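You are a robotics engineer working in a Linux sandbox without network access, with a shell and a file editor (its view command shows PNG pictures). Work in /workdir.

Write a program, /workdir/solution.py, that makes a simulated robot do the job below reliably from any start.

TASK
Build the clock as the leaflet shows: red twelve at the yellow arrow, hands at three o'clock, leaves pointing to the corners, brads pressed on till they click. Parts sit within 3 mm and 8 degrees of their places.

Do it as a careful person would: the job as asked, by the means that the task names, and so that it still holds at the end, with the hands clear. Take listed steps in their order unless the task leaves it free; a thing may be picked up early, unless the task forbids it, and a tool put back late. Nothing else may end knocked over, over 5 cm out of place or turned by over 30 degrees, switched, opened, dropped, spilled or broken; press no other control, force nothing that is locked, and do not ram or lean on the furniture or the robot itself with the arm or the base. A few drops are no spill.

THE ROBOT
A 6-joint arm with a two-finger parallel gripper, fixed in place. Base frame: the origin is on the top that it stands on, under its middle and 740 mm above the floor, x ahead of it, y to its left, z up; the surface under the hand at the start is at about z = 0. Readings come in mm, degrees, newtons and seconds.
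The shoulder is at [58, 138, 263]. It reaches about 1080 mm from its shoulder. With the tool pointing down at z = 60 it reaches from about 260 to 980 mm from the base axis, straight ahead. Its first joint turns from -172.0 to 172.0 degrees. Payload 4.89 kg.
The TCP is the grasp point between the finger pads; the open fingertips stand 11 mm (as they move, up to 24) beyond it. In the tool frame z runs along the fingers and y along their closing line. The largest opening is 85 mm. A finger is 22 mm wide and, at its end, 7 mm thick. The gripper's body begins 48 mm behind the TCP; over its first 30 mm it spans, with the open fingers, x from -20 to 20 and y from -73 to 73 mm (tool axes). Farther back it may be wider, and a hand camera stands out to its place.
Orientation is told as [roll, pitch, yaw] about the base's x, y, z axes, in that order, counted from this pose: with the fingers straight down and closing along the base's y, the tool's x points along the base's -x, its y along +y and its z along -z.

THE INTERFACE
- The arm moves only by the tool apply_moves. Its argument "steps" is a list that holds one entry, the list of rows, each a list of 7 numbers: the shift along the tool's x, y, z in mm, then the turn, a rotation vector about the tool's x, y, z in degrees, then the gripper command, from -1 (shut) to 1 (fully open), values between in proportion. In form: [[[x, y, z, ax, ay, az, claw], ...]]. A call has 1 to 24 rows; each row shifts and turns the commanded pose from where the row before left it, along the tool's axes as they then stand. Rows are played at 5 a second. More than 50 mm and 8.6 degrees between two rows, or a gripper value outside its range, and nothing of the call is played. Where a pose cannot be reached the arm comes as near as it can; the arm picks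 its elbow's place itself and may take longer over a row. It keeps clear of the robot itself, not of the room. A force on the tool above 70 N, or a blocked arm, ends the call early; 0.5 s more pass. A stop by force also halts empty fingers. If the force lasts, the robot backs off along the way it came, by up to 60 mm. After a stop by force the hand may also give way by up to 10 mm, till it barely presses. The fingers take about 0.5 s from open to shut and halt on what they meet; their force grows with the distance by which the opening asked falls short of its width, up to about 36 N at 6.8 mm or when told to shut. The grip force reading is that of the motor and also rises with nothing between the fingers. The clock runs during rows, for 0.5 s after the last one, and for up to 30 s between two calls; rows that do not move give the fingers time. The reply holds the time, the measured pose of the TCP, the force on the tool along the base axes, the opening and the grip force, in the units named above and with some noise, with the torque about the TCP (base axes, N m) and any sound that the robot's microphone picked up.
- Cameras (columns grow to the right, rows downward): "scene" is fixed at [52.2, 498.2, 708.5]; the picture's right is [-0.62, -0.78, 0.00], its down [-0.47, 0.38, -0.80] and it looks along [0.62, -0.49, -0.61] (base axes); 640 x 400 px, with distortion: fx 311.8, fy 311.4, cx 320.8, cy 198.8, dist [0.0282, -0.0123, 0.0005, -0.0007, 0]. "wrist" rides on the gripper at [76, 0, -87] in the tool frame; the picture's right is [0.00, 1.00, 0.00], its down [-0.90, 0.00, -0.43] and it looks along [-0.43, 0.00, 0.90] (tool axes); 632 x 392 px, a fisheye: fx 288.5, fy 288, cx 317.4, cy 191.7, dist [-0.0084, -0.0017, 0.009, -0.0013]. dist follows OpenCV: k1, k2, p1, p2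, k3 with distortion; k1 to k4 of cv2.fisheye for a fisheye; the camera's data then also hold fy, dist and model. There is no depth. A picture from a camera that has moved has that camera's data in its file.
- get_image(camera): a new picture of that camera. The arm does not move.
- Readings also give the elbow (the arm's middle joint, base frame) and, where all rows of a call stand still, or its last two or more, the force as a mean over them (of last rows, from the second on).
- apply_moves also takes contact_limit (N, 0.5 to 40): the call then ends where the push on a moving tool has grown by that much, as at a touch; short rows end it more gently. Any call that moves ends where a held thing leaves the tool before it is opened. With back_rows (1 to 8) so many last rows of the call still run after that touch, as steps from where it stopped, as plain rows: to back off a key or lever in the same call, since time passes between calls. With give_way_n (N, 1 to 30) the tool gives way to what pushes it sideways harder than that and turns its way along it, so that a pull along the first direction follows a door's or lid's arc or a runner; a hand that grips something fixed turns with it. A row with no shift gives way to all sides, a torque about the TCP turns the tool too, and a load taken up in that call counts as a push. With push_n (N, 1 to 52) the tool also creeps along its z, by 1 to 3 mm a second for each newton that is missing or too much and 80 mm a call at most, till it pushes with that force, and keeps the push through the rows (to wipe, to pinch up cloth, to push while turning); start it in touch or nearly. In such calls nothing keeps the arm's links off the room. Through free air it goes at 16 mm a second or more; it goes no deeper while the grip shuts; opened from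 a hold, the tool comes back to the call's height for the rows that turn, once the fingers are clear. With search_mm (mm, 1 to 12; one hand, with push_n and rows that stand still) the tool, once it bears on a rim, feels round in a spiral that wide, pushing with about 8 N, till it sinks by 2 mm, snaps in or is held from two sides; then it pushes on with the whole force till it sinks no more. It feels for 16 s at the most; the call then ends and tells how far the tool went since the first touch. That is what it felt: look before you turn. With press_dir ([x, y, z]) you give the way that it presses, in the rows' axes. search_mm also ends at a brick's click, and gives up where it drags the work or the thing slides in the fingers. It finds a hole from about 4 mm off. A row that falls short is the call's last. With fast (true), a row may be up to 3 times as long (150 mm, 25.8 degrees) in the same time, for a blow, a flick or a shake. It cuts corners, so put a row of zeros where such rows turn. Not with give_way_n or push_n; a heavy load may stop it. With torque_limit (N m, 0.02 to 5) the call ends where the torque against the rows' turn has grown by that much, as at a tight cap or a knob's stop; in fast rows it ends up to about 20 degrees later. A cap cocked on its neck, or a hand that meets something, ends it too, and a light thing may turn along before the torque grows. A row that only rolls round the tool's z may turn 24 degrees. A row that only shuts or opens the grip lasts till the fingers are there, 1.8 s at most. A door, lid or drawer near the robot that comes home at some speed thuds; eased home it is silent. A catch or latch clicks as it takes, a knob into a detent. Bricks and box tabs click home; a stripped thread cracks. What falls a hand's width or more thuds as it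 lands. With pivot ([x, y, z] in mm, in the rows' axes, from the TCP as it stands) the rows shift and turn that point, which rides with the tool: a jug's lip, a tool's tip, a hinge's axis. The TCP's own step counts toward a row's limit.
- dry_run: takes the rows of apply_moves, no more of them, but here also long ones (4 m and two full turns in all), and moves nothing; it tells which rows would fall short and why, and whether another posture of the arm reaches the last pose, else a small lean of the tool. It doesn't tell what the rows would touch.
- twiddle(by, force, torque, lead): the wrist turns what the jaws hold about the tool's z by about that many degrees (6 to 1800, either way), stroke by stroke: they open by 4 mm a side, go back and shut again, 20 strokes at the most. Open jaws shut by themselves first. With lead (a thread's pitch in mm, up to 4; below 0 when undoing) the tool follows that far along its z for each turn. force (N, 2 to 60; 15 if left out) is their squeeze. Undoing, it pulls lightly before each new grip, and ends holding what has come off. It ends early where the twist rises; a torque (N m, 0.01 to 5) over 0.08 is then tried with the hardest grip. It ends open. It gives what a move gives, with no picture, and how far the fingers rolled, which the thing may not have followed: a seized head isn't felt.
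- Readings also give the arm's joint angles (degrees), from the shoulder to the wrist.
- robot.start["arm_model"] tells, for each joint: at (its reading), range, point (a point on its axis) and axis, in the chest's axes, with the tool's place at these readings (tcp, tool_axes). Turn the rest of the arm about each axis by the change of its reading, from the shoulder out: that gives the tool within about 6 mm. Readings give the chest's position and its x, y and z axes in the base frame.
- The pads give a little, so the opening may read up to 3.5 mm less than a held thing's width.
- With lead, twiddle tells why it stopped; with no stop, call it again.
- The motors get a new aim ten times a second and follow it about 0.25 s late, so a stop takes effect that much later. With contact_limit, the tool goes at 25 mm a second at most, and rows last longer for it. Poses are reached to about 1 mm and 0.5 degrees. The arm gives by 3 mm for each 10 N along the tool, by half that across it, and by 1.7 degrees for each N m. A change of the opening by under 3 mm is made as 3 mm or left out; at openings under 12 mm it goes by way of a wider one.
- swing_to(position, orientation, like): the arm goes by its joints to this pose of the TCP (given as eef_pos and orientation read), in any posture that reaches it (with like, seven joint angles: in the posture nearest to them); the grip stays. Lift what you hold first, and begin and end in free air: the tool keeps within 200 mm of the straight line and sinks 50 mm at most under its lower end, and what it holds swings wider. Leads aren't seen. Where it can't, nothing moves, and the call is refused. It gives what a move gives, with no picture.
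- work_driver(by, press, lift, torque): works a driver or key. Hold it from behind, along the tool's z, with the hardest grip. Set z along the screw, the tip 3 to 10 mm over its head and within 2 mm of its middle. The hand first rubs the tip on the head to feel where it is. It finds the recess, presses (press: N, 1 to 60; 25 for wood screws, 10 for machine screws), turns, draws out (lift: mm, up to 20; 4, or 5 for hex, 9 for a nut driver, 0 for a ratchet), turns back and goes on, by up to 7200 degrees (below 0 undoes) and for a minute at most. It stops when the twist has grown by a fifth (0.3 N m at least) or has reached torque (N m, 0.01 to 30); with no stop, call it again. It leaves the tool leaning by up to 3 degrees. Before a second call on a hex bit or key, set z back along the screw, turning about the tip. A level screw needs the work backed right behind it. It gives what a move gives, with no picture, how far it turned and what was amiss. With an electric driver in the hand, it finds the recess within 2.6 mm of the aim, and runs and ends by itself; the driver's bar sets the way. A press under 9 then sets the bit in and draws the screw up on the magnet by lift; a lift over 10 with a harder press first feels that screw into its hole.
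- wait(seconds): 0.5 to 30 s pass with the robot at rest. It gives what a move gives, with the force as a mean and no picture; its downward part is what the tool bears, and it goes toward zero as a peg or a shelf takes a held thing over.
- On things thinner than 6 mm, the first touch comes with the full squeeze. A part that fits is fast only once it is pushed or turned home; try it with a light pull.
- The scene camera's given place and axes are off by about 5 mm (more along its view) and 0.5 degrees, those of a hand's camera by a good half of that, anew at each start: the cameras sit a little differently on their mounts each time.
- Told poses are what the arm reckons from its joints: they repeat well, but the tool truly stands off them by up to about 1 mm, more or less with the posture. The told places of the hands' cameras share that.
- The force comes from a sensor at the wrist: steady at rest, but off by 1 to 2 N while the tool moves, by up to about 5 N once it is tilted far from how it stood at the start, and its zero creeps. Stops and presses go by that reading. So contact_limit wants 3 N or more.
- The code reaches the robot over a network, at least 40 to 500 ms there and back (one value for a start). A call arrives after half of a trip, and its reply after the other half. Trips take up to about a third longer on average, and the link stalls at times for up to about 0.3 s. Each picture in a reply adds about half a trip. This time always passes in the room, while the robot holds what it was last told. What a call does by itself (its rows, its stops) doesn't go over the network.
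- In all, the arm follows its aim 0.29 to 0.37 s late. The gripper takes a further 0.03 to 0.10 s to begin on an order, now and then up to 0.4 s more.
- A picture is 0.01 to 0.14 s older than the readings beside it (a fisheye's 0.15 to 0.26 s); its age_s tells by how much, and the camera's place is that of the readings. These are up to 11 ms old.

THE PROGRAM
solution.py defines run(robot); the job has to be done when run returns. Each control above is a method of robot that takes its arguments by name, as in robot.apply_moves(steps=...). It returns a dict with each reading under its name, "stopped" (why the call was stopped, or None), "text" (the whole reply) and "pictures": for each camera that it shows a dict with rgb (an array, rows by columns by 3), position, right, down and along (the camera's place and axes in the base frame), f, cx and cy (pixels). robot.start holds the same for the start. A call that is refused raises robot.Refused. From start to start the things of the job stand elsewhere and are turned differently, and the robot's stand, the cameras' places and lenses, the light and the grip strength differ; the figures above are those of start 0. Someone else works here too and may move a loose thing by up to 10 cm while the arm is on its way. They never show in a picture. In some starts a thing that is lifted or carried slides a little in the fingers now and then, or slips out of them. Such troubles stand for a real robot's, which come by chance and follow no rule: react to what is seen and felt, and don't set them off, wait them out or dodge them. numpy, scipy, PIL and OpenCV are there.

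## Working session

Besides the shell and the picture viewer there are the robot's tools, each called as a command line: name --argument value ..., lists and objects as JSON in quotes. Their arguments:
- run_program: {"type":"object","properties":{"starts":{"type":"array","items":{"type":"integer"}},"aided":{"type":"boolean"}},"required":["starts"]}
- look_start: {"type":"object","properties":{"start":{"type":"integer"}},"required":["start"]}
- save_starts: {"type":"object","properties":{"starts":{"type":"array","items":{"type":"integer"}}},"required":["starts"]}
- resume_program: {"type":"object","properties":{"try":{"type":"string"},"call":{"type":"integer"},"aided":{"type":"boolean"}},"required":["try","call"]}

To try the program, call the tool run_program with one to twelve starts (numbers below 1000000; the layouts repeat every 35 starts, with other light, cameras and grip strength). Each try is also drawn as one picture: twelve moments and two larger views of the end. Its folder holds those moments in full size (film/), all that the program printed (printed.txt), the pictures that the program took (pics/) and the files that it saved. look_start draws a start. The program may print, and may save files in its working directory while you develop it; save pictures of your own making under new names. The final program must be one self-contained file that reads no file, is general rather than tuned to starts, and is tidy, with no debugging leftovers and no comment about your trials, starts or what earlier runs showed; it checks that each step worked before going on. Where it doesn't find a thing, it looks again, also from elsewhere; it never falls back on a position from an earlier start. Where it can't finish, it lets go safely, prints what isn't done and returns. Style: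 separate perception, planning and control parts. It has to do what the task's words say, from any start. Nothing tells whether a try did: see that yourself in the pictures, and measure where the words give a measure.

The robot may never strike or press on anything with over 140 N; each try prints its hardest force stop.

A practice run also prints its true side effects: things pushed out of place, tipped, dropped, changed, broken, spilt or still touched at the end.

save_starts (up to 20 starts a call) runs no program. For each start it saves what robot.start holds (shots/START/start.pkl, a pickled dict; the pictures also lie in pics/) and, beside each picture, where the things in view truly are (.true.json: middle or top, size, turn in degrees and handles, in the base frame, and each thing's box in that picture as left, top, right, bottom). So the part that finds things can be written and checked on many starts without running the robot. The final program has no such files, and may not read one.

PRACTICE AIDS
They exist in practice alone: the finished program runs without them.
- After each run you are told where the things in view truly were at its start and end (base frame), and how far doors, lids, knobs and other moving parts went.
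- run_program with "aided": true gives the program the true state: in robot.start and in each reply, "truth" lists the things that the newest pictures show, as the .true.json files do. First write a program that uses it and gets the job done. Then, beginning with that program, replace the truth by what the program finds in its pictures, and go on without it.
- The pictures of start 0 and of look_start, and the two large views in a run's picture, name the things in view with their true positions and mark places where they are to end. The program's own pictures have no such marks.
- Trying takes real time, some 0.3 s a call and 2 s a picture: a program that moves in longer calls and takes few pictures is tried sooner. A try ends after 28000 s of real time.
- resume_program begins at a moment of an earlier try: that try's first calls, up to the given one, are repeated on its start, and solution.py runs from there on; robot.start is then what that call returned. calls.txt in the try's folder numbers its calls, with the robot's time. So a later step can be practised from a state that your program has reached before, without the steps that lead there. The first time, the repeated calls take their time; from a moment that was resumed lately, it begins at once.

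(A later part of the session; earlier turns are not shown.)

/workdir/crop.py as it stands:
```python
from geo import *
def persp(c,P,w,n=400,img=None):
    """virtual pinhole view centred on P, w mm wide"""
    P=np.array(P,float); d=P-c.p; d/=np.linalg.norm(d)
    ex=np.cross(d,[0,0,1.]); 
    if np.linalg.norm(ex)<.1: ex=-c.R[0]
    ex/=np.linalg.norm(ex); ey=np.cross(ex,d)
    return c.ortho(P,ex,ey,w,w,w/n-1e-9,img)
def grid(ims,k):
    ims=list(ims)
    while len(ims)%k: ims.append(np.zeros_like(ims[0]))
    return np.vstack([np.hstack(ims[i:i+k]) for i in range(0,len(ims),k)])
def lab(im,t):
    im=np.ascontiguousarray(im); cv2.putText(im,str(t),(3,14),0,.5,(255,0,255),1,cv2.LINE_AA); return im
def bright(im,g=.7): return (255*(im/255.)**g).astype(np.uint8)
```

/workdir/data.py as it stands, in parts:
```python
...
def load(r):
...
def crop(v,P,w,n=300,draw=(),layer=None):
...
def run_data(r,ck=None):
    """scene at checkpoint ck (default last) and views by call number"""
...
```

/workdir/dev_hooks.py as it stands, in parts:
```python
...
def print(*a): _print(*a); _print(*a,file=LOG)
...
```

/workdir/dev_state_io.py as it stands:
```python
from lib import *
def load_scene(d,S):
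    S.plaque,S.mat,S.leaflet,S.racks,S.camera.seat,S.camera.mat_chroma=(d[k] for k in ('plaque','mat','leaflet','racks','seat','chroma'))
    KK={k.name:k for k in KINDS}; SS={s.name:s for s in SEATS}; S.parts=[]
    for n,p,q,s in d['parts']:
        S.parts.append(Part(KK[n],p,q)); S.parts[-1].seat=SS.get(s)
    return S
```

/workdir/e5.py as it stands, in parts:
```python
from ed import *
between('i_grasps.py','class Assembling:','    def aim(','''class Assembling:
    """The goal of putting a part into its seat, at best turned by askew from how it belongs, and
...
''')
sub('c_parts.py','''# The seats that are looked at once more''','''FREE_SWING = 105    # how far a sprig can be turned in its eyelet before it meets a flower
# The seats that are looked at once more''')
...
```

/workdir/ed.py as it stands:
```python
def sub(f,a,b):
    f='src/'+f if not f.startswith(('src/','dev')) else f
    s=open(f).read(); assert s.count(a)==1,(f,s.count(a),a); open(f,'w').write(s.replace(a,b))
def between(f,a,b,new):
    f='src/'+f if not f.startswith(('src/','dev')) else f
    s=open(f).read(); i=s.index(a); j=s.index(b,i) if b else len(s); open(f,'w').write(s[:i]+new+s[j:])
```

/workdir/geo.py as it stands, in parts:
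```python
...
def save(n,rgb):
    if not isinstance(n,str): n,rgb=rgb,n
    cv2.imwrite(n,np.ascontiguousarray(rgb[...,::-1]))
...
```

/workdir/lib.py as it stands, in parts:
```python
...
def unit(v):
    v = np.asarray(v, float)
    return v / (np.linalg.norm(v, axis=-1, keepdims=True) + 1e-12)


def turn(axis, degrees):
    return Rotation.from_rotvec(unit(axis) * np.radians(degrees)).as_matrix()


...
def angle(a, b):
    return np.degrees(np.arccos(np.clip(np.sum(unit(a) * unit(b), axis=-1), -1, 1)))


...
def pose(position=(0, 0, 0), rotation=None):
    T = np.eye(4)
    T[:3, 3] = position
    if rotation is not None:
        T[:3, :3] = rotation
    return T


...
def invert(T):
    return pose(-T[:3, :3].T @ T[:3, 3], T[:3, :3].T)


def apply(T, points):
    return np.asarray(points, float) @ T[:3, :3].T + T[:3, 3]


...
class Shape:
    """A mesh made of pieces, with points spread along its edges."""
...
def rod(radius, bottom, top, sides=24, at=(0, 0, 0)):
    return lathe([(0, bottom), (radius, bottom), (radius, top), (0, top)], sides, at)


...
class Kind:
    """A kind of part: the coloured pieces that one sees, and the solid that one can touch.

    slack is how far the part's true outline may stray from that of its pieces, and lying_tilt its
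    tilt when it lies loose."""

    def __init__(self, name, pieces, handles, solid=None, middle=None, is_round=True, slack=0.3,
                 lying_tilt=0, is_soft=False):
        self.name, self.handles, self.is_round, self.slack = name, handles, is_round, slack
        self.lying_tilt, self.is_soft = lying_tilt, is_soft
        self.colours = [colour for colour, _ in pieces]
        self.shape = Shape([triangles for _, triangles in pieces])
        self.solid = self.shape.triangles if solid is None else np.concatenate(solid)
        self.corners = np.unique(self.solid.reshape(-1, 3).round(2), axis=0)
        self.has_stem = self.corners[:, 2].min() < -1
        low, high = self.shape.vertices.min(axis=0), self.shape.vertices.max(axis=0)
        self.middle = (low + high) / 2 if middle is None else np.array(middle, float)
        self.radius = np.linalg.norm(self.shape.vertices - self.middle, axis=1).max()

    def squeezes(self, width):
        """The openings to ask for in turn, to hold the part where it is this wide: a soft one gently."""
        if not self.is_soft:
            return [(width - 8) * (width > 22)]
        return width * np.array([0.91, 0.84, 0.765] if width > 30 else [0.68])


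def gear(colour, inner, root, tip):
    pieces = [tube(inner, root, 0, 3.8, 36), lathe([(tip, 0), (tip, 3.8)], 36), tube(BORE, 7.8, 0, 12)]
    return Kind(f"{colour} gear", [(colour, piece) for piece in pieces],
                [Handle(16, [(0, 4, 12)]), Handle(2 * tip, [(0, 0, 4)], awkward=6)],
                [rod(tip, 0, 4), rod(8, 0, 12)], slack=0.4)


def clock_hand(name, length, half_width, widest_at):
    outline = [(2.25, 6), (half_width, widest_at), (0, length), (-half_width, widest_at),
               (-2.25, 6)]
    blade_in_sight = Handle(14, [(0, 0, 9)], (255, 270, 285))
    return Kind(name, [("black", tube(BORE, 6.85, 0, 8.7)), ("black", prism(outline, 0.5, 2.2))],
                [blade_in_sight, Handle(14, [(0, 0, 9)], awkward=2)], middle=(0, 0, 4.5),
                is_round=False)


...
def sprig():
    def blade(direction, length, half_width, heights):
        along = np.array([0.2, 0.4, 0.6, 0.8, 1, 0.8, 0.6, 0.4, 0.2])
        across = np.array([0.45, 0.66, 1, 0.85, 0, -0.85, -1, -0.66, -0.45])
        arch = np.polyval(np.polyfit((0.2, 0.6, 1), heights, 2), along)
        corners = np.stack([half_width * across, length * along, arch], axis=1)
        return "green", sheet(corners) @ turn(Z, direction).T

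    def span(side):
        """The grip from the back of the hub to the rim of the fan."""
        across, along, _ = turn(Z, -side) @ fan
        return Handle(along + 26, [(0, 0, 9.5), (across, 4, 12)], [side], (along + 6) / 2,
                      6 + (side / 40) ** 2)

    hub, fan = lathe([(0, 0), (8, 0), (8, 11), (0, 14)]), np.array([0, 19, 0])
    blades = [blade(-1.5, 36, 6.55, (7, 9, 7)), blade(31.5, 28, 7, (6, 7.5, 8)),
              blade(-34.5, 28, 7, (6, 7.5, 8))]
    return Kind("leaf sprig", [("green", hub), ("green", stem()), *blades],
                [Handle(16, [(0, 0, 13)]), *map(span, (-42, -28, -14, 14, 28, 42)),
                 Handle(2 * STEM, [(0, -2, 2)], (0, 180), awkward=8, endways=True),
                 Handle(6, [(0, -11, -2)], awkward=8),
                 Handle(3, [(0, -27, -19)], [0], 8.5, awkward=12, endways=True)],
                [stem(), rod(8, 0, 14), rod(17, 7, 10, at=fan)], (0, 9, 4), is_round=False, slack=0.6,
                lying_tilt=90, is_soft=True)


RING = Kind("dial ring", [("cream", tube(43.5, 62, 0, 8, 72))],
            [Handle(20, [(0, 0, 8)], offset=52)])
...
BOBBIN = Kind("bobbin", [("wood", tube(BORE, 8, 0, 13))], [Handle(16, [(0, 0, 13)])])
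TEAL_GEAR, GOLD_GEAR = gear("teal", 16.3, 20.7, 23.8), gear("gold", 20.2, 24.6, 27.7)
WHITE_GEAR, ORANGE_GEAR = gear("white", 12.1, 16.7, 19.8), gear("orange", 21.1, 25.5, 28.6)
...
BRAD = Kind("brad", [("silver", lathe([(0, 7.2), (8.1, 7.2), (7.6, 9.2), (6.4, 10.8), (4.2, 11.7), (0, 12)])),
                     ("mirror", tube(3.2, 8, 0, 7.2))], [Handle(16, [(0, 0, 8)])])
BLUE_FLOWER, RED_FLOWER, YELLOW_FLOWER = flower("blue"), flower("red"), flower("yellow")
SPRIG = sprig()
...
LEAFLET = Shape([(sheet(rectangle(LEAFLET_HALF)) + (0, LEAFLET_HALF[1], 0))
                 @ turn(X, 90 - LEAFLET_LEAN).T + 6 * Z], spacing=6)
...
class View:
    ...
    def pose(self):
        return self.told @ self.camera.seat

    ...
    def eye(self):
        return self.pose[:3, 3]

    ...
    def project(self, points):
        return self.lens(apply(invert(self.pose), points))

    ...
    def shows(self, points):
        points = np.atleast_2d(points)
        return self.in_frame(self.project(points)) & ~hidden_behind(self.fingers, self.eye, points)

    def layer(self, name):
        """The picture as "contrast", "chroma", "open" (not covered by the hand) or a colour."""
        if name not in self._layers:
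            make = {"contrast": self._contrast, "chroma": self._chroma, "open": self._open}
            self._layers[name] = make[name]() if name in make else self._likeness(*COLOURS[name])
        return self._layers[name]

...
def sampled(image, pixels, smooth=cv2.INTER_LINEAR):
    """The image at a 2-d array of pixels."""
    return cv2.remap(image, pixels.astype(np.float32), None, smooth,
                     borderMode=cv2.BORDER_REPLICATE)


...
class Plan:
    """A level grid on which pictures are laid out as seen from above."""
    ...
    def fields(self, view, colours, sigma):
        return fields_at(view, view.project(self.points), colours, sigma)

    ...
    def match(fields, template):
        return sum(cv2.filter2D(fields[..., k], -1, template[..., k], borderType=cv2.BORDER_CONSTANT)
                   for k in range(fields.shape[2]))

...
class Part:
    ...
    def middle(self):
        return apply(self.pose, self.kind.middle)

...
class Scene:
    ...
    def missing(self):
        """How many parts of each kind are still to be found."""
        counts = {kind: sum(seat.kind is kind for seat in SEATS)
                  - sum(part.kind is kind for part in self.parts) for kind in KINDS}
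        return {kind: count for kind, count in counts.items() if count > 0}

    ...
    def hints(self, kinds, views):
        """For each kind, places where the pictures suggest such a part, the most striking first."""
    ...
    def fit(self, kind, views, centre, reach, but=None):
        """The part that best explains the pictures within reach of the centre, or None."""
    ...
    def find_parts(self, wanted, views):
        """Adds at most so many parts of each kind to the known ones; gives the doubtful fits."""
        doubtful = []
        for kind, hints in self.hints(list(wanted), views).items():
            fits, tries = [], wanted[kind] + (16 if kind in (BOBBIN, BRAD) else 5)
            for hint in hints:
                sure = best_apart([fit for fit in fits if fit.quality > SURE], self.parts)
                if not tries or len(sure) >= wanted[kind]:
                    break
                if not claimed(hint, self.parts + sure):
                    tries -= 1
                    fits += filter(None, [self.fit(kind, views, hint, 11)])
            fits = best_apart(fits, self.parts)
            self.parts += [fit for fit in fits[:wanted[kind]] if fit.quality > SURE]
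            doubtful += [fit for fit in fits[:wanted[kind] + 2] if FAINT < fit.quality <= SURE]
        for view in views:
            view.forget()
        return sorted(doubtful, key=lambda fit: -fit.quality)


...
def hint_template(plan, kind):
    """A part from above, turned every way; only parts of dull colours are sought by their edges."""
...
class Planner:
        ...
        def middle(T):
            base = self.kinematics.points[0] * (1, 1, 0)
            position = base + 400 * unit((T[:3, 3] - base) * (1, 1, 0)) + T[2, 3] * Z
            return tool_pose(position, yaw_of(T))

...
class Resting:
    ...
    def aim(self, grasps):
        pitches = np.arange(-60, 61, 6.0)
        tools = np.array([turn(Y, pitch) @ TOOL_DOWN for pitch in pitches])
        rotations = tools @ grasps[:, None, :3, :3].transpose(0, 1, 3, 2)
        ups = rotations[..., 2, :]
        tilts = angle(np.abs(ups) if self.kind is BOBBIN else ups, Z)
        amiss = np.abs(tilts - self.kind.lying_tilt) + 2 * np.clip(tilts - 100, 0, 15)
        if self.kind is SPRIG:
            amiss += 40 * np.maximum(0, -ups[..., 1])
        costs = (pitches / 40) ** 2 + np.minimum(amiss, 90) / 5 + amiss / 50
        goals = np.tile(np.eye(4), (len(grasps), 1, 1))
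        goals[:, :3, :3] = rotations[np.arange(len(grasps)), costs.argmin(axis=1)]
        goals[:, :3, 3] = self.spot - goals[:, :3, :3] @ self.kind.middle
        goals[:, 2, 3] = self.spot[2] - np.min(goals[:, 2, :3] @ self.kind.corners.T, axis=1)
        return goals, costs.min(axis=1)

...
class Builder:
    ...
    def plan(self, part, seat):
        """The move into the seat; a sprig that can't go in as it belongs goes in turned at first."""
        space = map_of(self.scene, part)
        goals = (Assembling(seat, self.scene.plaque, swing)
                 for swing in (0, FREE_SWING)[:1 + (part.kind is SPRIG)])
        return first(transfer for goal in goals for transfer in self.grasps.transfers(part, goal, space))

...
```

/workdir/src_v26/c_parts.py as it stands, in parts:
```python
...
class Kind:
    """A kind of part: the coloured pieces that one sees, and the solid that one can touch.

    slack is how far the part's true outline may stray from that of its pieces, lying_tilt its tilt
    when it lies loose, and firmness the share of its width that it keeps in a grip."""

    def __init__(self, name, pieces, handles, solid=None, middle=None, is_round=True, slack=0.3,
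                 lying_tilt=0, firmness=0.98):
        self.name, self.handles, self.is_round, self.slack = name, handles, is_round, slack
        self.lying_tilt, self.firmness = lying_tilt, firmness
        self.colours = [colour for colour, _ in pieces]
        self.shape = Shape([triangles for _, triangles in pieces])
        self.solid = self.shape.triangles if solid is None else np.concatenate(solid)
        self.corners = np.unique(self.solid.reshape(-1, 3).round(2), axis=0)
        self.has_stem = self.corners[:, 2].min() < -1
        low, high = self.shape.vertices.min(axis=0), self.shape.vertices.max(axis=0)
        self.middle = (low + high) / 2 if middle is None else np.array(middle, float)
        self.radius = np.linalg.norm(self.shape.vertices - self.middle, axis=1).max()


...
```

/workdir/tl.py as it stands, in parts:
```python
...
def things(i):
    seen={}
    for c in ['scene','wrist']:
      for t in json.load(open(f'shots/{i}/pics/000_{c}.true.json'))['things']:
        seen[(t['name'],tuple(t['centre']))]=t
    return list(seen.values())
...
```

```bash
cd /workdir && python3 - <<'E'
from ed import *
sub('i_grasps.py','''        amiss = np.abs(tilts - self.kind.lying_tilt) + 2 * np.clip(tilts - 100, 0, 15)
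        if self.kind is SPRIG:
            amiss += 40 * np.maximum(0, -ups[..., 1])
        costs = (pitches / 40) ** 2 + np.minimum(amiss, 90) / 5 + amiss / 50
''','''        amiss = np.abs(tilts - self.kind.lying_tilt)
        if not self.kind.is_round:
            amiss += 40 * np.maximum(0, -ups[..., 1])
        falls_back = np.clip(tilts - 98, 0, 12)
        costs = (pitches / 40) ** 2 + np.minimum(amiss, 98) / 4.5 + falls_back
''')
E
./build.sh; cat > t1.py <<'E'
import lib; lib.note=lambda *a:None
from data import *
S,V=run_data('040_start11',483); f=[p for p in S.parts if p.kind is YELLOW_FLOWER][0]
print('flower',f.pose[:3,3],f.tilt,'in mat',apply(invert(S.mat),f.middle),'z',S.mat[:3,:3].T@f.pose[:3,2],'leaflet',apply(invert(S.mat),S.leaflet[:3,3]),'racks',[apply(invert(S.mat),r[:3,3]) for r in S.racks])
ns=[n for n in V.numbers if 483<n<500]; ims=[lab(crop(V[n],f.middle,260,400,[(f.kind,f.pose),(LEAFLET,S.leaflet)]),str(n)) for n in ns[:2]]
S,V=run_data('040_start15'); P=np.array([678,260,14.])
vs=sorted([n for n in V.numbers if V[n].shows(P)[0]],key=lambda n:np.linalg.norm(V[n].eye-P))[:6]
for n in vs:
    p=S.fit(WHITE_GEAR,[V[n]],P,11); print(n,np.linalg.norm(V[n].eye-P).round(),p and (p.quality,p.middle,p.tilt))
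ims+=[lab(crop(V[n],P,140,400),str(n)) for n in vs[:4]]
print([(p.kind.name,p.middle.round(),round(p.quality,2)) for p in S.parts if np.linalg.norm(p.middle-P)<70])
save('v/a.png',grid(ims,3))
E
OMP_NUM_THREADS=1 python3 t1.py
```

```text
flower [ 520.89 -261.05    9.43] 51.04437328592268 in mat [217.82 253.91   6.46] z [0.27 0.73 0.63] leaflet [  0.2  173.09  -8.  ] racks [array([264.98, 120.04,  18.  ]), array([349.76, -10.16,  18.  ])]
117 152.0 (np.float64(1.078375505285588), array([677.46, 259.87,  13.79]), np.float64(0.00016206414022627367))
178 228.0 (np.float64(1.1761446286218573), array([678.3 , 260.8 ,  13.16]), np.float64(0.0001620528953770531))
46 231.0 (np.float64(1.0491552282932939), array([677.89, 259.74,  15.72]), np.float64(0.00016205964238021514))
219 232.0 (np.float64(1.0509938124554787), array([677.76, 259.63,  16.08]), np.float64(0.00016206414022627367))
308 239.0 (np.float64(1.0792714140859498), array([677.71, 259.86,  14.38]), np.float64(0.00016206414022627367))
216 251.0 (np.float64(1.0057208615912712), array([678.63, 260.6 ,  15.  ]), np.float64(0.00016206414022627367))
[('minute hand', array([615., 269.,  12.]), np.float64(1.12))]
```

View /workdir/v/a.png

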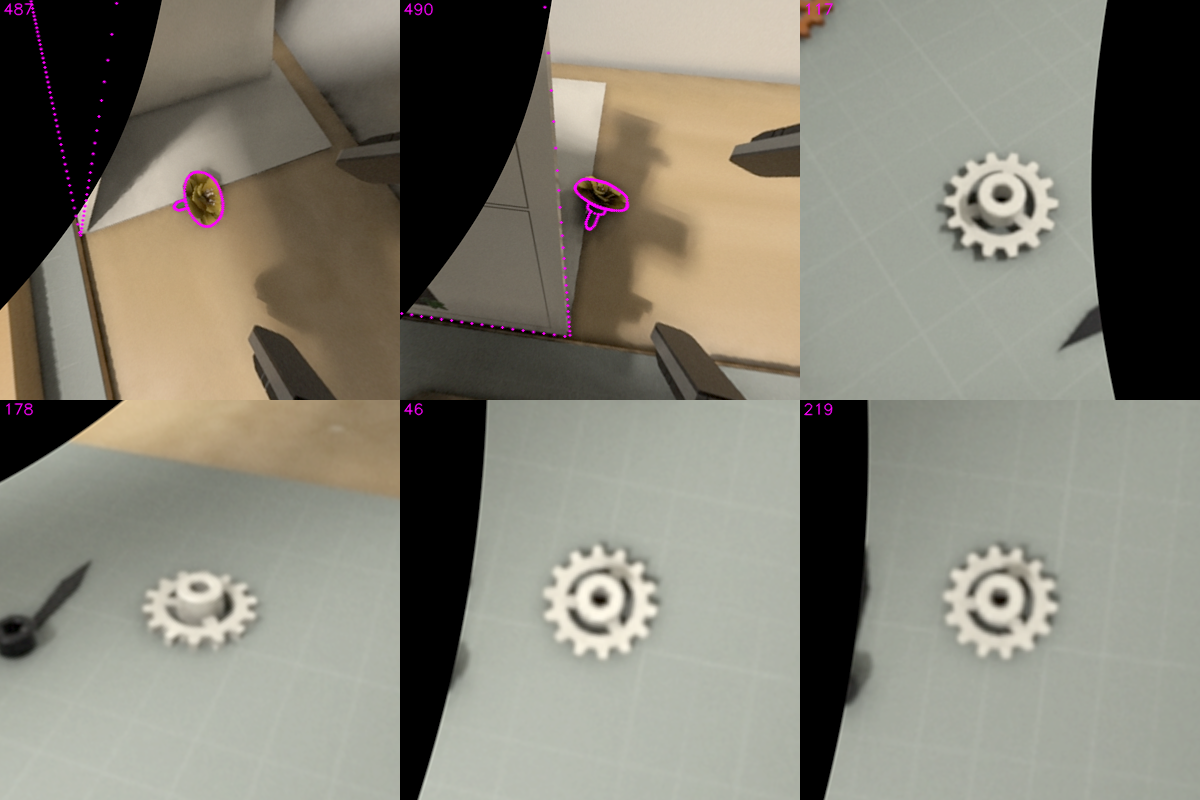

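```bash
cd /workdir && cat > t2.py <<'E'
import lib; lib.note=lambda *a:None
from data import *
S,V=run_data('040_start15',201); P=np.array([678,260,14.])
print(S.camera.mat_chroma, sorted(V.C), S.missing().keys(), [k.name for k in S.missing()])
for lo,hi in ((20,70),(201,262),(270,350)):
    vs=[V[n] for n in V.numbers if lo<n<hi]
    H=S.hints([WHITE_GEAR],vs)[WHITE_GEAR]
    print(len(vs),[ (k,h.round()) for k,h in enumerate(H) if np.linalg.norm(h-P)<25]); print([apply(invert(S.mat),h).round().tolist() for h in H[:10]])
v=V[219]; print(sampled(v.layer('chroma'),v.project(P+np.array([[0,15,-2],[0,-15,-2],[5,0,6],[40,0,-6]]))[None]))
E
OMP_NUM_THREADS=1 python3 t2.py; sed -n 1,60p src/h_space.py; sed -n 78,100p src/h_space.py
```

```text
[-0.03  0.09] [93, 114, 135, 155, 174, 201, 349] dict_keys([<lib.Kind object at 0x7f4ee7d67100>]) ['white gear']
16 [(68, array([678., 260.,  17.]))]
[[374.0, 201.0, 1.0], [270.0, 192.0, 1.0], [292.0, 192.0, 1.0], [283.0, 204.0, 1.0], [-212.0, 7.0, 9.0], [26.0, 121.0, 9.0], [112.0, 117.0, 9.0], [254.0, -7.0, 9.0], [310.0, -31.0, 9.0], [236.0, 192.0, 1.0]]
19 [(50, array([680., 259.,  17.]))]
[[374.0, 200.0, 1.0], [270.0, 192.0, 1.0], [293.0, 192.0, 1.0], [282.0, 205.0, 1.0], [284.0, 178.0, 1.0], [112.0, 118.0, 9.0], [225.0, 195.0, 1.0], [26.0, 120.0, 9.0], [-345.0, 129.0, 9.0], [-339.0, 113.0, 9.0]]
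26 [(55, array([686., 259.,  17.]))]
[[374.0, 201.0, 1.0], [276.0, 198.0, 1.0], [268.0, 187.0, 1.0], [283.0, 187.0, 1.0], [-337.0, 133.0, 9.0], [112.0, 116.0, 9.0], [-340.0, 114.0, 9.0], [259.0, 197.0, 1.0], [434.0, 183.0, 1.0], [-128.0, 126.0, 9.0]]
[[[ 0.04  0.1   0.44]
  [ 0.03  0.1   0.51]
  [ 0.03  0.1   0.53]
  [-0.03  0.09  0.11]]]
# ======================================================================================
# Planning: free space, routes and viewpoints.
# ======================================================================================

class HeightMap:
    """The workplace as a map of heights, to test tool poses against."""

    ORIGIN, SIZE = np.array([-400.0, -1000.0]), (2000, 1700)
    COARSE = 5
    TALL = 2000.0

    def __init__(self):
        self.heights = np.zeros(self.SIZE, np.float32)
        self._widened = {}

    def add(self, triangles):
        """Raises the map to the highest corner of each triangle."""
        corners = (triangles[..., :2] - self.ORIGIN).round().astype(np.int32)
        low = np.clip(corners.min(axis=(0, 1)), 0, None)
        high = np.maximum(corners.max(axis=(0, 1)) + 1, low)
        region = self.heights[low[1]:high[1], low[0]:high[0]]
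        if region.size:
            layer, tops = np.zeros_like(region), triangles[..., 2].max(axis=1)
            for k in np.argsort(tops):
                cv2.fillConvexPoly(layer, corners[k] - low, float(tops[k]))
            np.maximum(region, layer, out=region)
        self._widened.clear()

    def at(self, points, margin=0):
        """The greatest height within the margin of each point."""
        cell = 1 if margin < 8 else self.COARSE
        if margin not in self._widened:
            heights = self.heights
            if cell > 1:
                heights = cv2.dilate(heights, np.ones((cell, cell), np.uint8))
                heights = np.ascontiguousarray(heights[cell // 2::cell, cell // 2::cell])
            size = 2 * round(margin / cell) + 1
            self._widened[margin] = cv2.dilate(
                heights, cv2.getStructuringElement(cv2.MORPH_ELLIPSE, (size, size)))
        heights = self._widened[margin]
        index = ((points[..., :2] - self.ORIGIN + 0.5) / cell).astype(int)
        return heights[np.clip(index[..., 1], 0, heights.shape[0] - 1),
                       np.clip(index[..., 0], 0, heights.shape[1] - 1)]

    def clearance(self, tools, points, margin):
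        """For each tool pose, how high the lowest of these points on the tool stays."""
        batches = (placed_by(batch, points) for batch in np.array_split(tools, len(tools) // 1000 + 1))
        return np.concatenate([(placed[..., 2] - self.at(placed, margin)).min(axis=1)
                               for placed in batches])


def pad_points(opening, gap=0.0):
    """Points on the fingertips, all the way from this opening to one that is a gap wider a side."""
    half, tip = opening / 2, fingertip(opening)
    pads = both_sides((-11, half, tip - 38), (11, half + 7 + gap, tip))
    points = np.concatenate([box_points(*pad, 3.2) for pad in pads])
    return points[(np.abs(points[:, 0]) > 10.9) | (points[:, 2] > tip - 0.1)]


def hand_points(opening):

def map_of(scene, but=None):
    """The heights of the workplace; walls are taken to stand close behind and beside the mat."""
    space = HeightMap()
    space.add(stand_triangles())
    if scene.mat is not None:
        x, y = MAT_HALF
        space.add(apply(scene.mat, sheet(rectangle(MAT_HALF))))
        for low, high in (((-2000, y + 230), (2000, 2000)), ((-2000, -y), (-x - 200, 2000))):
            space.add(apply(scene.mat, box((*low, 0), (*high, HeightMap.TALL))))
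        (width, length), lean = LEAFLET_HALF, np.radians(LEAFLET_LEAN)
        for up in np.arange(0, 2 * length, 8.0):
            space.add(apply(scene.leaflet, box(
                (-width - 2, up * np.sin(lean) - 2, 0),
                (width + 2, 2 * length * np.sin(lean) + 30, 6 + (up + 8) * np.cos(lean)))))
    if scene.plaque is not None:
        space.add(apply(scene.plaque, np.concatenate(PLAQUE_SOLID)))
    for T, half in zip(scene.racks, RACK_HALVES):
        space.add(apply(T, rack_solid(half)))
    for part in scene.parts:
        if part is not but:
            space.add(part.solid)
    return space
```

```bash
cd /workdir && grep -n "class View" -A95 src/d_sight.py | sed -n 22,100p; grep -n "class Plan" -A75 src/d_sight.py
```

```text
34-    @property
35-    def eye(self):
36-        return self.pose[:3, 3]
37-
38-    def lens(self, points):
39-        """The pixels of points that are given in the camera's axes."""
40-        radius = np.hypot(points[..., 0], points[..., 1]) + 1e-9
41-        off_axis = np.arctan2(radius, points[..., 2])
42-        bent = off_axis * np.polyval([*self.distortion[::-1], 1], off_axis ** 2)
43-        return points[..., :2] * (bent / radius)[..., None] * self.focal + self.centre
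44-
45-    def project(self, points):
46-        return self.lens(apply(invert(self.pose), points))
47-
48-    def in_frame(self, pixels):
49-        size = np.array(self.rgb.shape[1::-1])
50-        return (((pixels > 3) & (pixels < size - 4)).all(axis=-1)
51-                & (np.linalg.norm(pixels - self.centre, axis=-1) < 0.485 * size[0]))
52-
53-    def shows(self, points):
54-        points = np.atleast_2d(points)
55-        return self.in_frame(self.project(points)) & ~hidden_behind(self.fingers, self.eye, points)
56-
57-    def layer(self, name):
58-        """The picture as "contrast", "chroma", "open" (not covered by the hand) or a colour."""
59-        if name not in self._layers:
60-            make = {"contrast": self._contrast, "chroma": self._chroma, "open": self._open}
61-            self._layers[name] = make[name]() if name in make else self._likeness(*COLOURS[name])
62-        return self._layers[name]
63-
64-    def _contrast(self):
65-        red, green, blue = np.moveaxis(self.rgb.astype(np.float32), 2, 0)
66-        return np.dstack([blurred((red + green + blue) / 3, 0.5), blurred(red - green, 0.8),
67-                          blurred((red + green) / 2 - blue, 0.8)])
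68-
69-    def _chroma(self):
70-        red, green, blue = np.moveaxis(np.log(blurred(self.rgb.astype(np.float32), 0.8) + 6), 2, 0)
71-        lightness = (red + green + blue) / 3
72-        usual = np.percentile(lightness[:len(lightness) * 2 // 3:4, ::4], 60)
73-        return np.dstack([red - green, green - blue, lightness - usual])
74-
75-    def _open(self):
76-        rows, columns = np.indices(self.rgb.shape[:2])
77-        mask = self.in_frame(np.dstack([columns, rows])).astype(np.float32)
78-        for part in hand_boxes(self.opening):
79-            outline = self.project(apply(self.tool, box_points(*part, 8)))
80-            cv2.fillConvexPoly(mask, cv2.convexHull(outline.round().astype(np.int32)), 0)
81-        return mask
82-
83-    def _likeness(self, chroma, along, across, lightness):
84-        layer, hue = self.layer("chroma"), unit(chroma).astype(np.float32)
85-        off = layer[..., :2] - self.camera.mat_chroma - np.float32(chroma)
86-        spread = (off @ hue / along) ** 2 + (off @ (hue[::-1] * np.float32((1, -1))) / across) ** 2
87-        inside = np.minimum(layer[..., 2] - lightness[0], lightness[1] - layer[..., 2])
88-        return np.clip(0.5 + inside / 0.4, 0, 1) / (1 + spread ** 3)
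89-
90-
91-def blurred(image, sigma):
92-    return cv2.GaussianBlur(image, (0, 0), sigma)
93-
94-
95-def sampled(image, pixels, smooth=cv2.INTER_LINEAR):
96-    """The image at a 2-d array of pixels."""
97-    return cv2.remap(image, pixels.astype(np.float32), None, smooth,
98-                     borderMode=cv2.BORDER_REPLICATE)
99-
100-
101-def edge_profiles(shape, colours, view, placed, screens, reach):
102-    """Looks across each visible edge of a shape, placed in the camera's axes, for a contrast.
103-
104-    Gives the edge points, their pixels, normals and weights, and for each of them the offsets
105-    and strengths of the contrasts found, or None if nothing of the shape shows."""
106-    index, contour = shape.visible_edges(np.linalg.inv(placed)[:3, 3])
107-    pixels = view.lens(apply(placed, shape.points[index]))
108-    seen = view.in_frame(pixels) & ~hidden_behind(
353:class Plan:
354-    """A level grid on which pictures are laid out as seen from above."""
355-
356-    def __init__(self, centre, reach, cell, height):
357-        ticks = np.arange(-reach, reach + cell / 2, cell)
358-        x, y = np.meshgrid(centre[0] + ticks, centre[1] + ticks)
359-        self.cell, self.points = cell, np.dstack([x, y, np.full_like(x, height)])
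360-
361-    def fields(self, view, colours, sigma):
362-        return fields_at(view, view.project(self.points), colours, sigma)
363-
364-    def mosaic(self, views, colours, sigma):
365-        covers = sum(sampled(view.layer("open"), view.project(self.points)) for view in views)
366-        return sum(self.fields(view, colours, sigma) for view in views) / (covers[..., None] + 0.3)
367-
368-    def template(self, shape, yaws, middle=(0, 0, 0)):
369-        """A shape's edges from above, averaged over the yaws, in the channels of fields_at."""
370-        index, contour = shape.visible_edges(middle + 1e4 * Z)
371-        half = int(np.linalg.norm((shape.points - middle)[:, :2], axis=1).max() / self.cell) + 1
372-        template = np.zeros((2 * half + 1, 2 * half + 1, 4), np.float32)
373-        for yaw in yaws:
374-            points, along, inward = (v[index] @ turn(Z, yaw).T for v in (
375-                shape.points - middle, shape.tangents, shape.inward))
376-            weights = np.linalg.norm(along[:, :2], axis=1) * shape.lengths[index]
377-            column, row = (points[:, :2] / self.cell).round().astype(int).T + half
378-            np.add.at(template, (row, column),
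379-                      (edge_channels(along, inward, contour) * weights / weights.sum()).T)
380-        return template / len(yaws)
381-
382-    @staticmethod
383-    def match(fields, template):
384-        return sum(cv2.filter2D(fields[..., k], -1, template[..., k], borderType=cv2.BORDER_CONSTANT)
385-                   for k in range(fields.shape[2]))
386-
387-    def best_places(self, fields, shape, yaws, count):
388-        """The level poses in which the shape matches the fields best."""
389-        places = []
390-        for yaw in yaws:
391-            _, score, _, (column, row) = cv2.minMaxLoc(self.match(fields, self.template(shape, [yaw])))
392-            places.append((score, pose(self.points[row, column], turn(Z, yaw))))
393-        return [T for _, T in sorted(places, key=lambda place: -place[0])[:count]]
394-
395-    def peaks(self, scores, spacing, least):
396-        size = int(spacing / self.cell) * 2 + 1
397-        top = (scores == cv2.dilate(scores, np.ones((size, size), np.uint8))) & (scores > least)
398-        return scores[top], self.points[top]
399-
400-
401-def settle(shape, views, guess, freedom, widths, colours=(), screens=()):
402-    """The pose of a piece of the workplace near the guess, and its score."""
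403-    values, score = align(shape, views, lambda values, view: invert(view.pose) @ nudged(guess, values),
404-                          freedom, widths, colours, screens)
405-    return nudged(guess, values), score
```

```bash
cd /workdir && cat > t2.py <<'E'
import lib; lib.note=lambda *a:None
from data import *
S,V=run_data('040_start15',201); P=np.array([678,260,14.])
Q=apply(S.mat,(290,195,0)); n2=min([n for n in V.numbers if 201<n<262 and V[n].shows(Q)[0]],key=lambda n:np.linalg.norm(V[n].eye-Q))
ims=[]
for n in (219,n2):
    v=V[n]; ims+=[v.rgb,np.dstack([(255*np.clip(v.layer('white'),0,1)).astype(np.uint8)]*3)]
save('v/a.png',grid(ims,2))
E
OMP_NUM_THREADS=1 python3 t2.py
```

```text
(no output)
```

View /workdir/v/a.png

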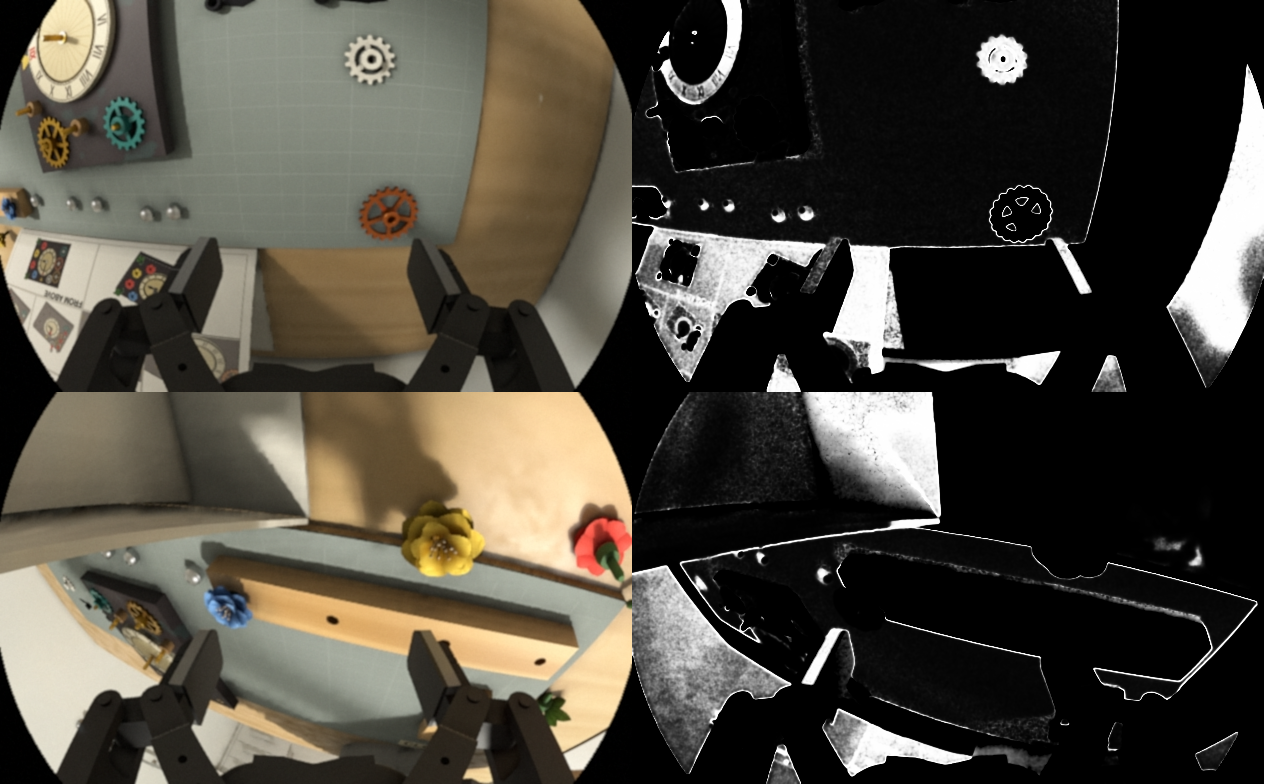

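```bash
cd /workdir && grep -n "def fields_at" -A26 src/d_sight.py;  grep -n "def edge_channels" -A12 src/d_sight.py; cat > t2.py <<'E'
import lib; lib.note=lambda *a:None
from data import *
S,V=run_data('040_start15',201); P=np.array([678,260,14.])
Q=apply(S.mat,(374,200,6)); n2=min([n for n in V.numbers if 201<n<262 and V[n].shows(Q)[0]],key=lambda n:np.linalg.norm(V[n].eye-Q))
for n,p in ((219,P),(46,P),(308,P),(n2,Q)):
    view=V[n]; plan=Plan(p,60,1.25,14); F=plan.fields(view,['white'],1.3); T=hint_template(plan,WHITE_GEAR); c=len(F)//2
    e=plan.match(F[...,:2],T[...,:2]); k=plan.match(F[...,2:],T[...,2:]); s=slice(c-5,c+6)
    print(n,'edge',e[s,s].max(),'colour',k[s,s].max(),k[c,c],'sum',(e+k)[s,s].max())
    reach=min(view.eye[2]-14,300); print('  centre',view.eye+reach*view.pose[:3,:3]@unit((0,-.25,1)),reach,angle(p-view.eye,-Z))
E
OMP_NUM_THREADS=1 python3 t2.py
```

```text
249:def fields_at(view, pixels, colours, sigma):
250-    """Edge directions and the slopes of the colours, two channels each, on a grid of pixels."""
251-    fields = [edge_field(sampled(view.layer("contrast"), pixels), sigma)]
252-    for colour in colours:
253-        dy, dx = np.gradient(blurred(sampled(view.layer(colour), pixels), 1.3 * sigma))
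254-        fields.append(-3.2 * sigma * np.dstack([dx, dy]))
255-    return np.dstack(fields) * sampled(view.layer("open"), pixels)[..., None]
256-
257-
258-def edge_channels(along, inward, contour):
259-    """What edges that run in these directions give in the channels of fields_at."""
260-    normals = unit(along[:, 1::-1] * (1, -1))
261-    normals *= np.where(np.sum(normals * inward[:, :2], axis=1) > 0, -1, 1)[:, None]
262-    return np.stack([normals[:, 0] ** 2 - normals[:, 1] ** 2, 2 * normals.prod(axis=1),
263-                     normals[:, 0] * contour, normals[:, 1] * contour])
264-
265-
266-def match_table(kind, view, centre, rotations, reach):
267-    """How well the part, in each rotation, matches a picture when shifted across the sight.
268-
269-    Gives the table (rotation, row, column) and the matrix that turns a shift into a cell."""
270-    cell, stride = 0.75 * max(1, kind.radius / 40), 2
271-    sight = centre - view.eye
272-    frame = turn_onto(Z, sight)
273-    shifts = int(reach / cell / stride) + 1
274-    inner = int(1.15 * kind.radius / cell) + 2
275-    ticks = np.arange(-inner - shifts * stride, inner + shifts * stride + 1) * cell
258:def edge_channels(along, inward, contour):
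259-    """What edges that run in these directions give in the channels of fields_at."""
260-    normals = unit(along[:, 1::-1] * (1, -1))
261-    normals *= np.where(np.sum(normals * inward[:, :2], axis=1) > 0, -1, 1)[:, None]
262-    return np.stack([normals[:, 0] ** 2 - normals[:, 1] ** 2, 2 * normals.prod(axis=1),
263-                     normals[:, 0] * contour, normals[:, 1] * contour])
264-
265-
266-def match_table(kind, view, centre, rotations, reach):
267-    """How well the part, in each rotation, matches a picture when shifted across the sight.
268-
269-    Gives the table (rotation, row, column) and the matrix that turns a shift into a cell."""
270-    cell, stride = 0.75 * max(1, kind.radius / 40), 2
219 edge 0.068401605 colour -0.016107041 -0.043321162 sum 0.03655299
  centre [684.53 195.55  18.36] 227.73785888934052 10.514371531208543
46 edge 0.07144228 colour -0.013719728 -0.05453548 sum 0.033588335
  centre [684.93 192.17  18.31] 227.1334699450464 10.936230543923555
308 edge 0.06510836 colour -0.015928246 -0.045624763 sum 0.035805102
  centre [691.51 300.57  18.5 ] 227.0353869267657 18.048036858593157
260 edge 0.058872435 colour 0.00952055 0.002335014 sum 0.062888645
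  centre [ 443.05 -271.17   36.28] 117.64430711096014 46.8769836597097
```

```bash
cd /workdir && python3 - <<'E'
from ed import *
between('e_scene.py','def hint_template','def arrow_shows','''def hint_template(plan, kind):
    """What a part looks like from above: a plain one by its edges, the others as a disc of colour."""
    if kind in (RING, BOBBIN, BRAD):
        template = plan.template(kind.shape, range(0, 360, 10), kind.middle)
    else:
        radius = kind.corners[:, 0].max() - 1.5 if kind.is_round else 12 if kind is SPRIG else 7
        template = plan.template(Shape([rod(radius, 0, 1)]), range(0, 360, 10))
    template[..., :2] *= 1.0 if kind in (BOBBIN, BRAD) else 0.15
    return template


''')
E
cp lib.py lib_old.py; ./build.sh; cat > t3.py <<'E'
import lib,lib_old; lib.note=lambda *a:None
from data import *
import sys
new=lib.hint_template
def old(plan,kind):
    t=plan.template(kind.shape,range(0,360,10),kind.middle); t[...,:2]*=.15; return t
KS=[ORANGE_GEAR,GOLD_GEAR,TEAL_GEAR,WHITE_GEAR,BLUE_FLOWER,RED_FLOWER,YELLOW_FLOWER]
for r in sys.argv[1:]:
    S,V=run_data(r); ck=min(V.C); S,V=run_data(r,ck); parts=[(p.kind,p.middle) for p in S.parts if p.kind in KS]
    if r=='040_start15': parts.append((WHITE_GEAR,np.array([678,260,14.])))
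    vs=[V[n] for n in V.numbers[10:27]]; out=[]
    for f in (old,new):
        lib.hint_template=f; H=S.hints(KS,vs)
        out.append([next((k for k,h in enumerate(H[kind]) if np.linalg.norm((h-m)[:2])<12),-1) for kind,m in parts])
    print(r,[k.name[0] for k,_ in parts],*out)
E
(OMP_NUM_THREADS=1 python3 t3.py 040_start1{1,2,3,4,5,6} > /tmp/a.txt & OMP_NUM_THREADS=1 python3 t3.py 031_start{0,2,4,7,8,9} > /tmp/b.txt; wait); cat /tmp/a.txt /tmp/b.txt | tr -d "',"
```

```text
040_start11 [o g t b r r y w] [0 0 0 0 0 3 3 1] [0 0 0 0 0 3 7 0]
040_start12 [o g t b r r y] [0 0 0 0 0 2 0] [0 0 0 0 1 5 0]
040_start13 [o g t b r r y w] [0 0 0 0 2 1 0 0] [0 0 0 0 3 2 0 0]
040_start14 [o t b r r y w g] [0 0 0 2 0 0 9 0] [0 0 0 1 3 0 0 0]
040_start15 [o g t b r r y w] [0 0 0 0 0 1 0 81] [0 0 0 0 0 1 1 0]
040_start16 [o g t b r r y] [0 0 0 0 0 1 0] [0 0 0 0 1 0 0]
031_start0 [g t b r r y w o] [0 0 0 2 0 0 6 0] [0 0 0 3 0 -1 0 0]
031_start2 [o g t b r r y w] [0 0 0 0 2 1 0 2] [0 0 0 0 2 3 1 0]
031_start4 [o g t b r r y w] [0 0 0 0 3 0 0 0] [0 0 0 2 4 0 0 0]
031_start7 [o g t b r r y w] [0 0 0 0 1 0 1 3] [0 0 0 0 3 1 0 0]
031_start8 [o g t b r r y w] [0 0 0 0 0 1 0 0] [0 0 0 0 1 3 2 0]
031_start9 [o g t b r r y w] [0 0 0 0 1 0 0 6] [0 0 0 0 3 0 0 0]
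```

```bash
cd /workdir && python3 - <<'E'
from ed import *
between('e_scene.py','def hint_template','def arrow_shows','''def hint_template(plan, kind):
    """A part from above, turned every way; only parts of dull colours are sought by their edges."""
    shape = kind.shape if kind.spot is None else Shape([rod(kind.spot, 0, 1)])
    template = plan.template(shape, range(0, 360, 10), kind.middle * (kind.spot is None))
    template[..., :2] *= 1.0 if kind in (BOBBIN, BRAD) else 0.15
    return template


''')
sub('c_parts.py','''    slack is how far the part's true outline may stray from that of its pieces, and lying_tilt its
    tilt when it lies loose."""''','''    slack is how far the part's true outline may stray from that of its pieces, lying_tilt its tilt
    when it lies loose, and spot the radius of the patch of colour by which it is first noticed."""''')
sub('c_parts.py','''lying_tilt=0, is_soft=False):''','''lying_tilt=0, is_soft=False, spot=None):''')
sub('c_parts.py','''self.lying_tilt, self.is_soft = lying_tilt, is_soft''','''self.lying_tilt, self.is_soft, self.spot = lying_tilt, is_soft, spot''')
sub('c_parts.py','''rod(8, 0, 12)], slack=0.4)''','''rod(8, 0, 12)], slack=0.4, spot=tip - 1.5)''')
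sub('c_parts.py','''                is_round=False)
''','''                is_round=False, spot=7)
''')
sub('c_parts.py','''lying_tilt=90, is_soft=True)''','''lying_tilt=90, is_soft=True, spot=12)''')
sub('e_scene.py','(16 if kind in (BOBBIN, BRAD) else 5)','(16 if kind in (BOBBIN, BRAD) or len(wanted) < 4 else 5)')
E
./build.sh; cat > t1.py <<'E'
import lib; lib.note=lambda *a:None
from data import *
import json,glob
S,V=run_data('040_start11',483)
def draw(v,pts,col):
    im=v if isinstance(v,np.ndarray) else None
ims=[]
for n in (487,490):
    v=V[n]; im=bright(v.rgb).copy()
    for y in (0,50,100,150,200):
        for z in (0,100,200):
            q=v.project(apply(S.leaflet,np.array([210.5,y,z]))); cv2.circle(im,tuple(int(a) for a in q),2,(255,0,255),-1)
    ims.append(im)
save('v/a.png',grid(ims,2))
for s in range(35):
    T=json.load(open(glob.glob(f'shots/{s}/pics/*scene*.true.json')[0])); T=T['things'] if isinstance(T,dict) else T
    L=[t for t in T if 'leaflet' in t['name']]
    if s==0: print([ (t['name'],t.get('size')) for t in T][-4:])
    B=[t for t in T if 'board' in t['name']]
E
OMP_NUM_THREADS=1 python3 t1.py; head -20 tl.py
```

```text
[('red cast flower', [35.0, 35.0, 32.0]), ('blue cast flower', [35.0, 35.0, 32.0]), ('green leaf sprig', [34.0, 44.0, 28.0]), ('green leaf sprig', [34.0, 44.0, 28.0])]
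import json,pickle,numpy as np
def things(i):
    seen={}
    for c in ['scene','wrist']:
      for t in json.load(open(f'shots/{i}/pics/000_{c}.true.json'))['things']:
        seen[(t['name'],tuple(t['centre']))]=t
    return list(seen.values())
if __name__=='__main__':
  for i in range(40):
    T=things(i)
    s=pickle.load(open(f'shots/{i}/start.pkl','rb'))
    p=[t for t in T if t['name']=='clock plaque'][0]
    a=np.radians(p['yaw']+45*0); 
    print(i,len(T),'plq',p['centre'],p['yaw'],'eef',s['eef_pos'],s['orientation'],'chest',s['chest position'],'cam',s['pictures']['scene']['position'], s['pictures']['wrist']['f'])
    print('     ',[(t['name'].split()[0]+t['name'].split()[-1][:2],t['tilt'],t['foot_top_z'][0]) for t in T if t['tilt']>2])
```

View /workdir/v/a.png

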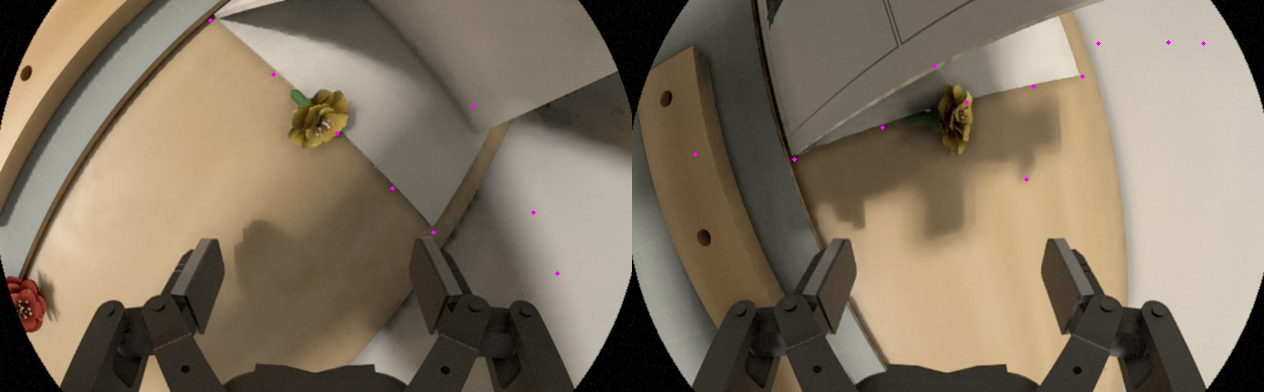

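```bash
cd /workdir && cat > t4.py <<'E'
from tl import *
from lib import turn,Z
for s in range(35):
    T=things(s); p=[t for t in T if t['name']=='clock plaque'][0]; r=[t for t in T if 'ring' in t['name']]; h=[t for t in T if 'short' in t['name']]
    if not h: print(s,'no hand'); continue
    # mat frame from hour hand (start 11: mat centre (499,67), yaw -135; hand (600,253) yaw -45)
    R0=turn(Z,-135); loc=R0.T@(np.array([600,253,0])-[499,67,0]); R=turn(Z,h[0]['yaw']-90); c=np.array([*h[0]['centre'][:2],0])-R@loc
    out=[]
    for t in T:
        q=R.T@(np.array(t['centre'])-c); q[1]*=-1 if False else 1
        q=q*(1,1,1)
        if abs(q[1])>150 and abs(q[0])<300 and q[2]<30: out.append((t['name'].split()[0]+t['name'].split()[-1][:2],*q[:2].round().astype(int).tolist(),t['tilt']))
    print(s,len(T),out)
E
python3 t4.py | tr -d "',"; sed -n 60,77p src/h_space.py
```

```text
0 16 [(whitege -245 163 0) (redfl 246 188 0) (greensp 173 -199 172)]
1 16 [(redfl 294 192 0)]
2 16 [(orangege -281 196 9)]
3 16 [(woodenbo -237 155 0) (yellowfl 259 173 0)]
4 16 [(woodenbo -281 168 0)]
5 16 []
6 16 [(woodenbo -264 196 0)]
7 16 [(whitege -263 158 0)]
8 16 [(redfl 279 200 0)]
9 16 [(greensp 252 195 90)]
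10 16 [(woodenbo -267 202 0) (redfl 248 185 65)]
11 16 [(yellowfl 216 249 55)]
12 16 [(redfl 296 194 0)]
13 16 [(orangege -288 165 0)]
14 16 []
15 16 [(woodenbo -250 151 0) (yellowfl 281 189 0)]
16 16 []
17 16 []
18 16 [(yellowfl 245 192 0)]
19 16 [(redfl 297 188 0)]
20 16 [(woodenbo -255 160 0)]
21 16 []
22 16 [(redfl 257 192 0)]
23 16 [(redfl 260 160 0)]
24 16 [(redfl 268 191 0)]
25 16 [(orangege -286 169 0) (redfl 284 189 0)]
26 16 []
27 16 []
28 16 [(whitege -248 159 0) (redfl 259 199 0)]
29 16 []
30 16 [(orangege -291 165 0)]
31 16 [(redfl 261 225 180)]
32 16 [(woodenbo -240 209 0) (redfl 277 181 0)]
33 16 [(redfl 252 175 0)]
34 16 [(woodenbo -233 159 0) (redfl 269 174 0)]
def hand_points(opening):
    return np.concatenate([box_points(*part, 16) for part in finger_links(opening) + HAND_BODY])


def placed_by(tools, points):
    return points @ tools[:, :3, :3].transpose(0, 2, 1) + tools[:, None, :3, 3]


def nearest_to_segment(points, start, end):
    """For each row, the least distance of its points from its segment."""
    along, points = (end - start)[:, None], points - start[:, None]
    share = np.clip(np.sum(points * along, axis=2) / np.sum(along * along, axis=2), 0, 1)
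    return np.linalg.norm(points - share[..., None] * along, axis=2).min(axis=1)


def hand_clear(tools, space, opening):
    return space.clearance(tools, hand_points(opening), 10) > 4
```

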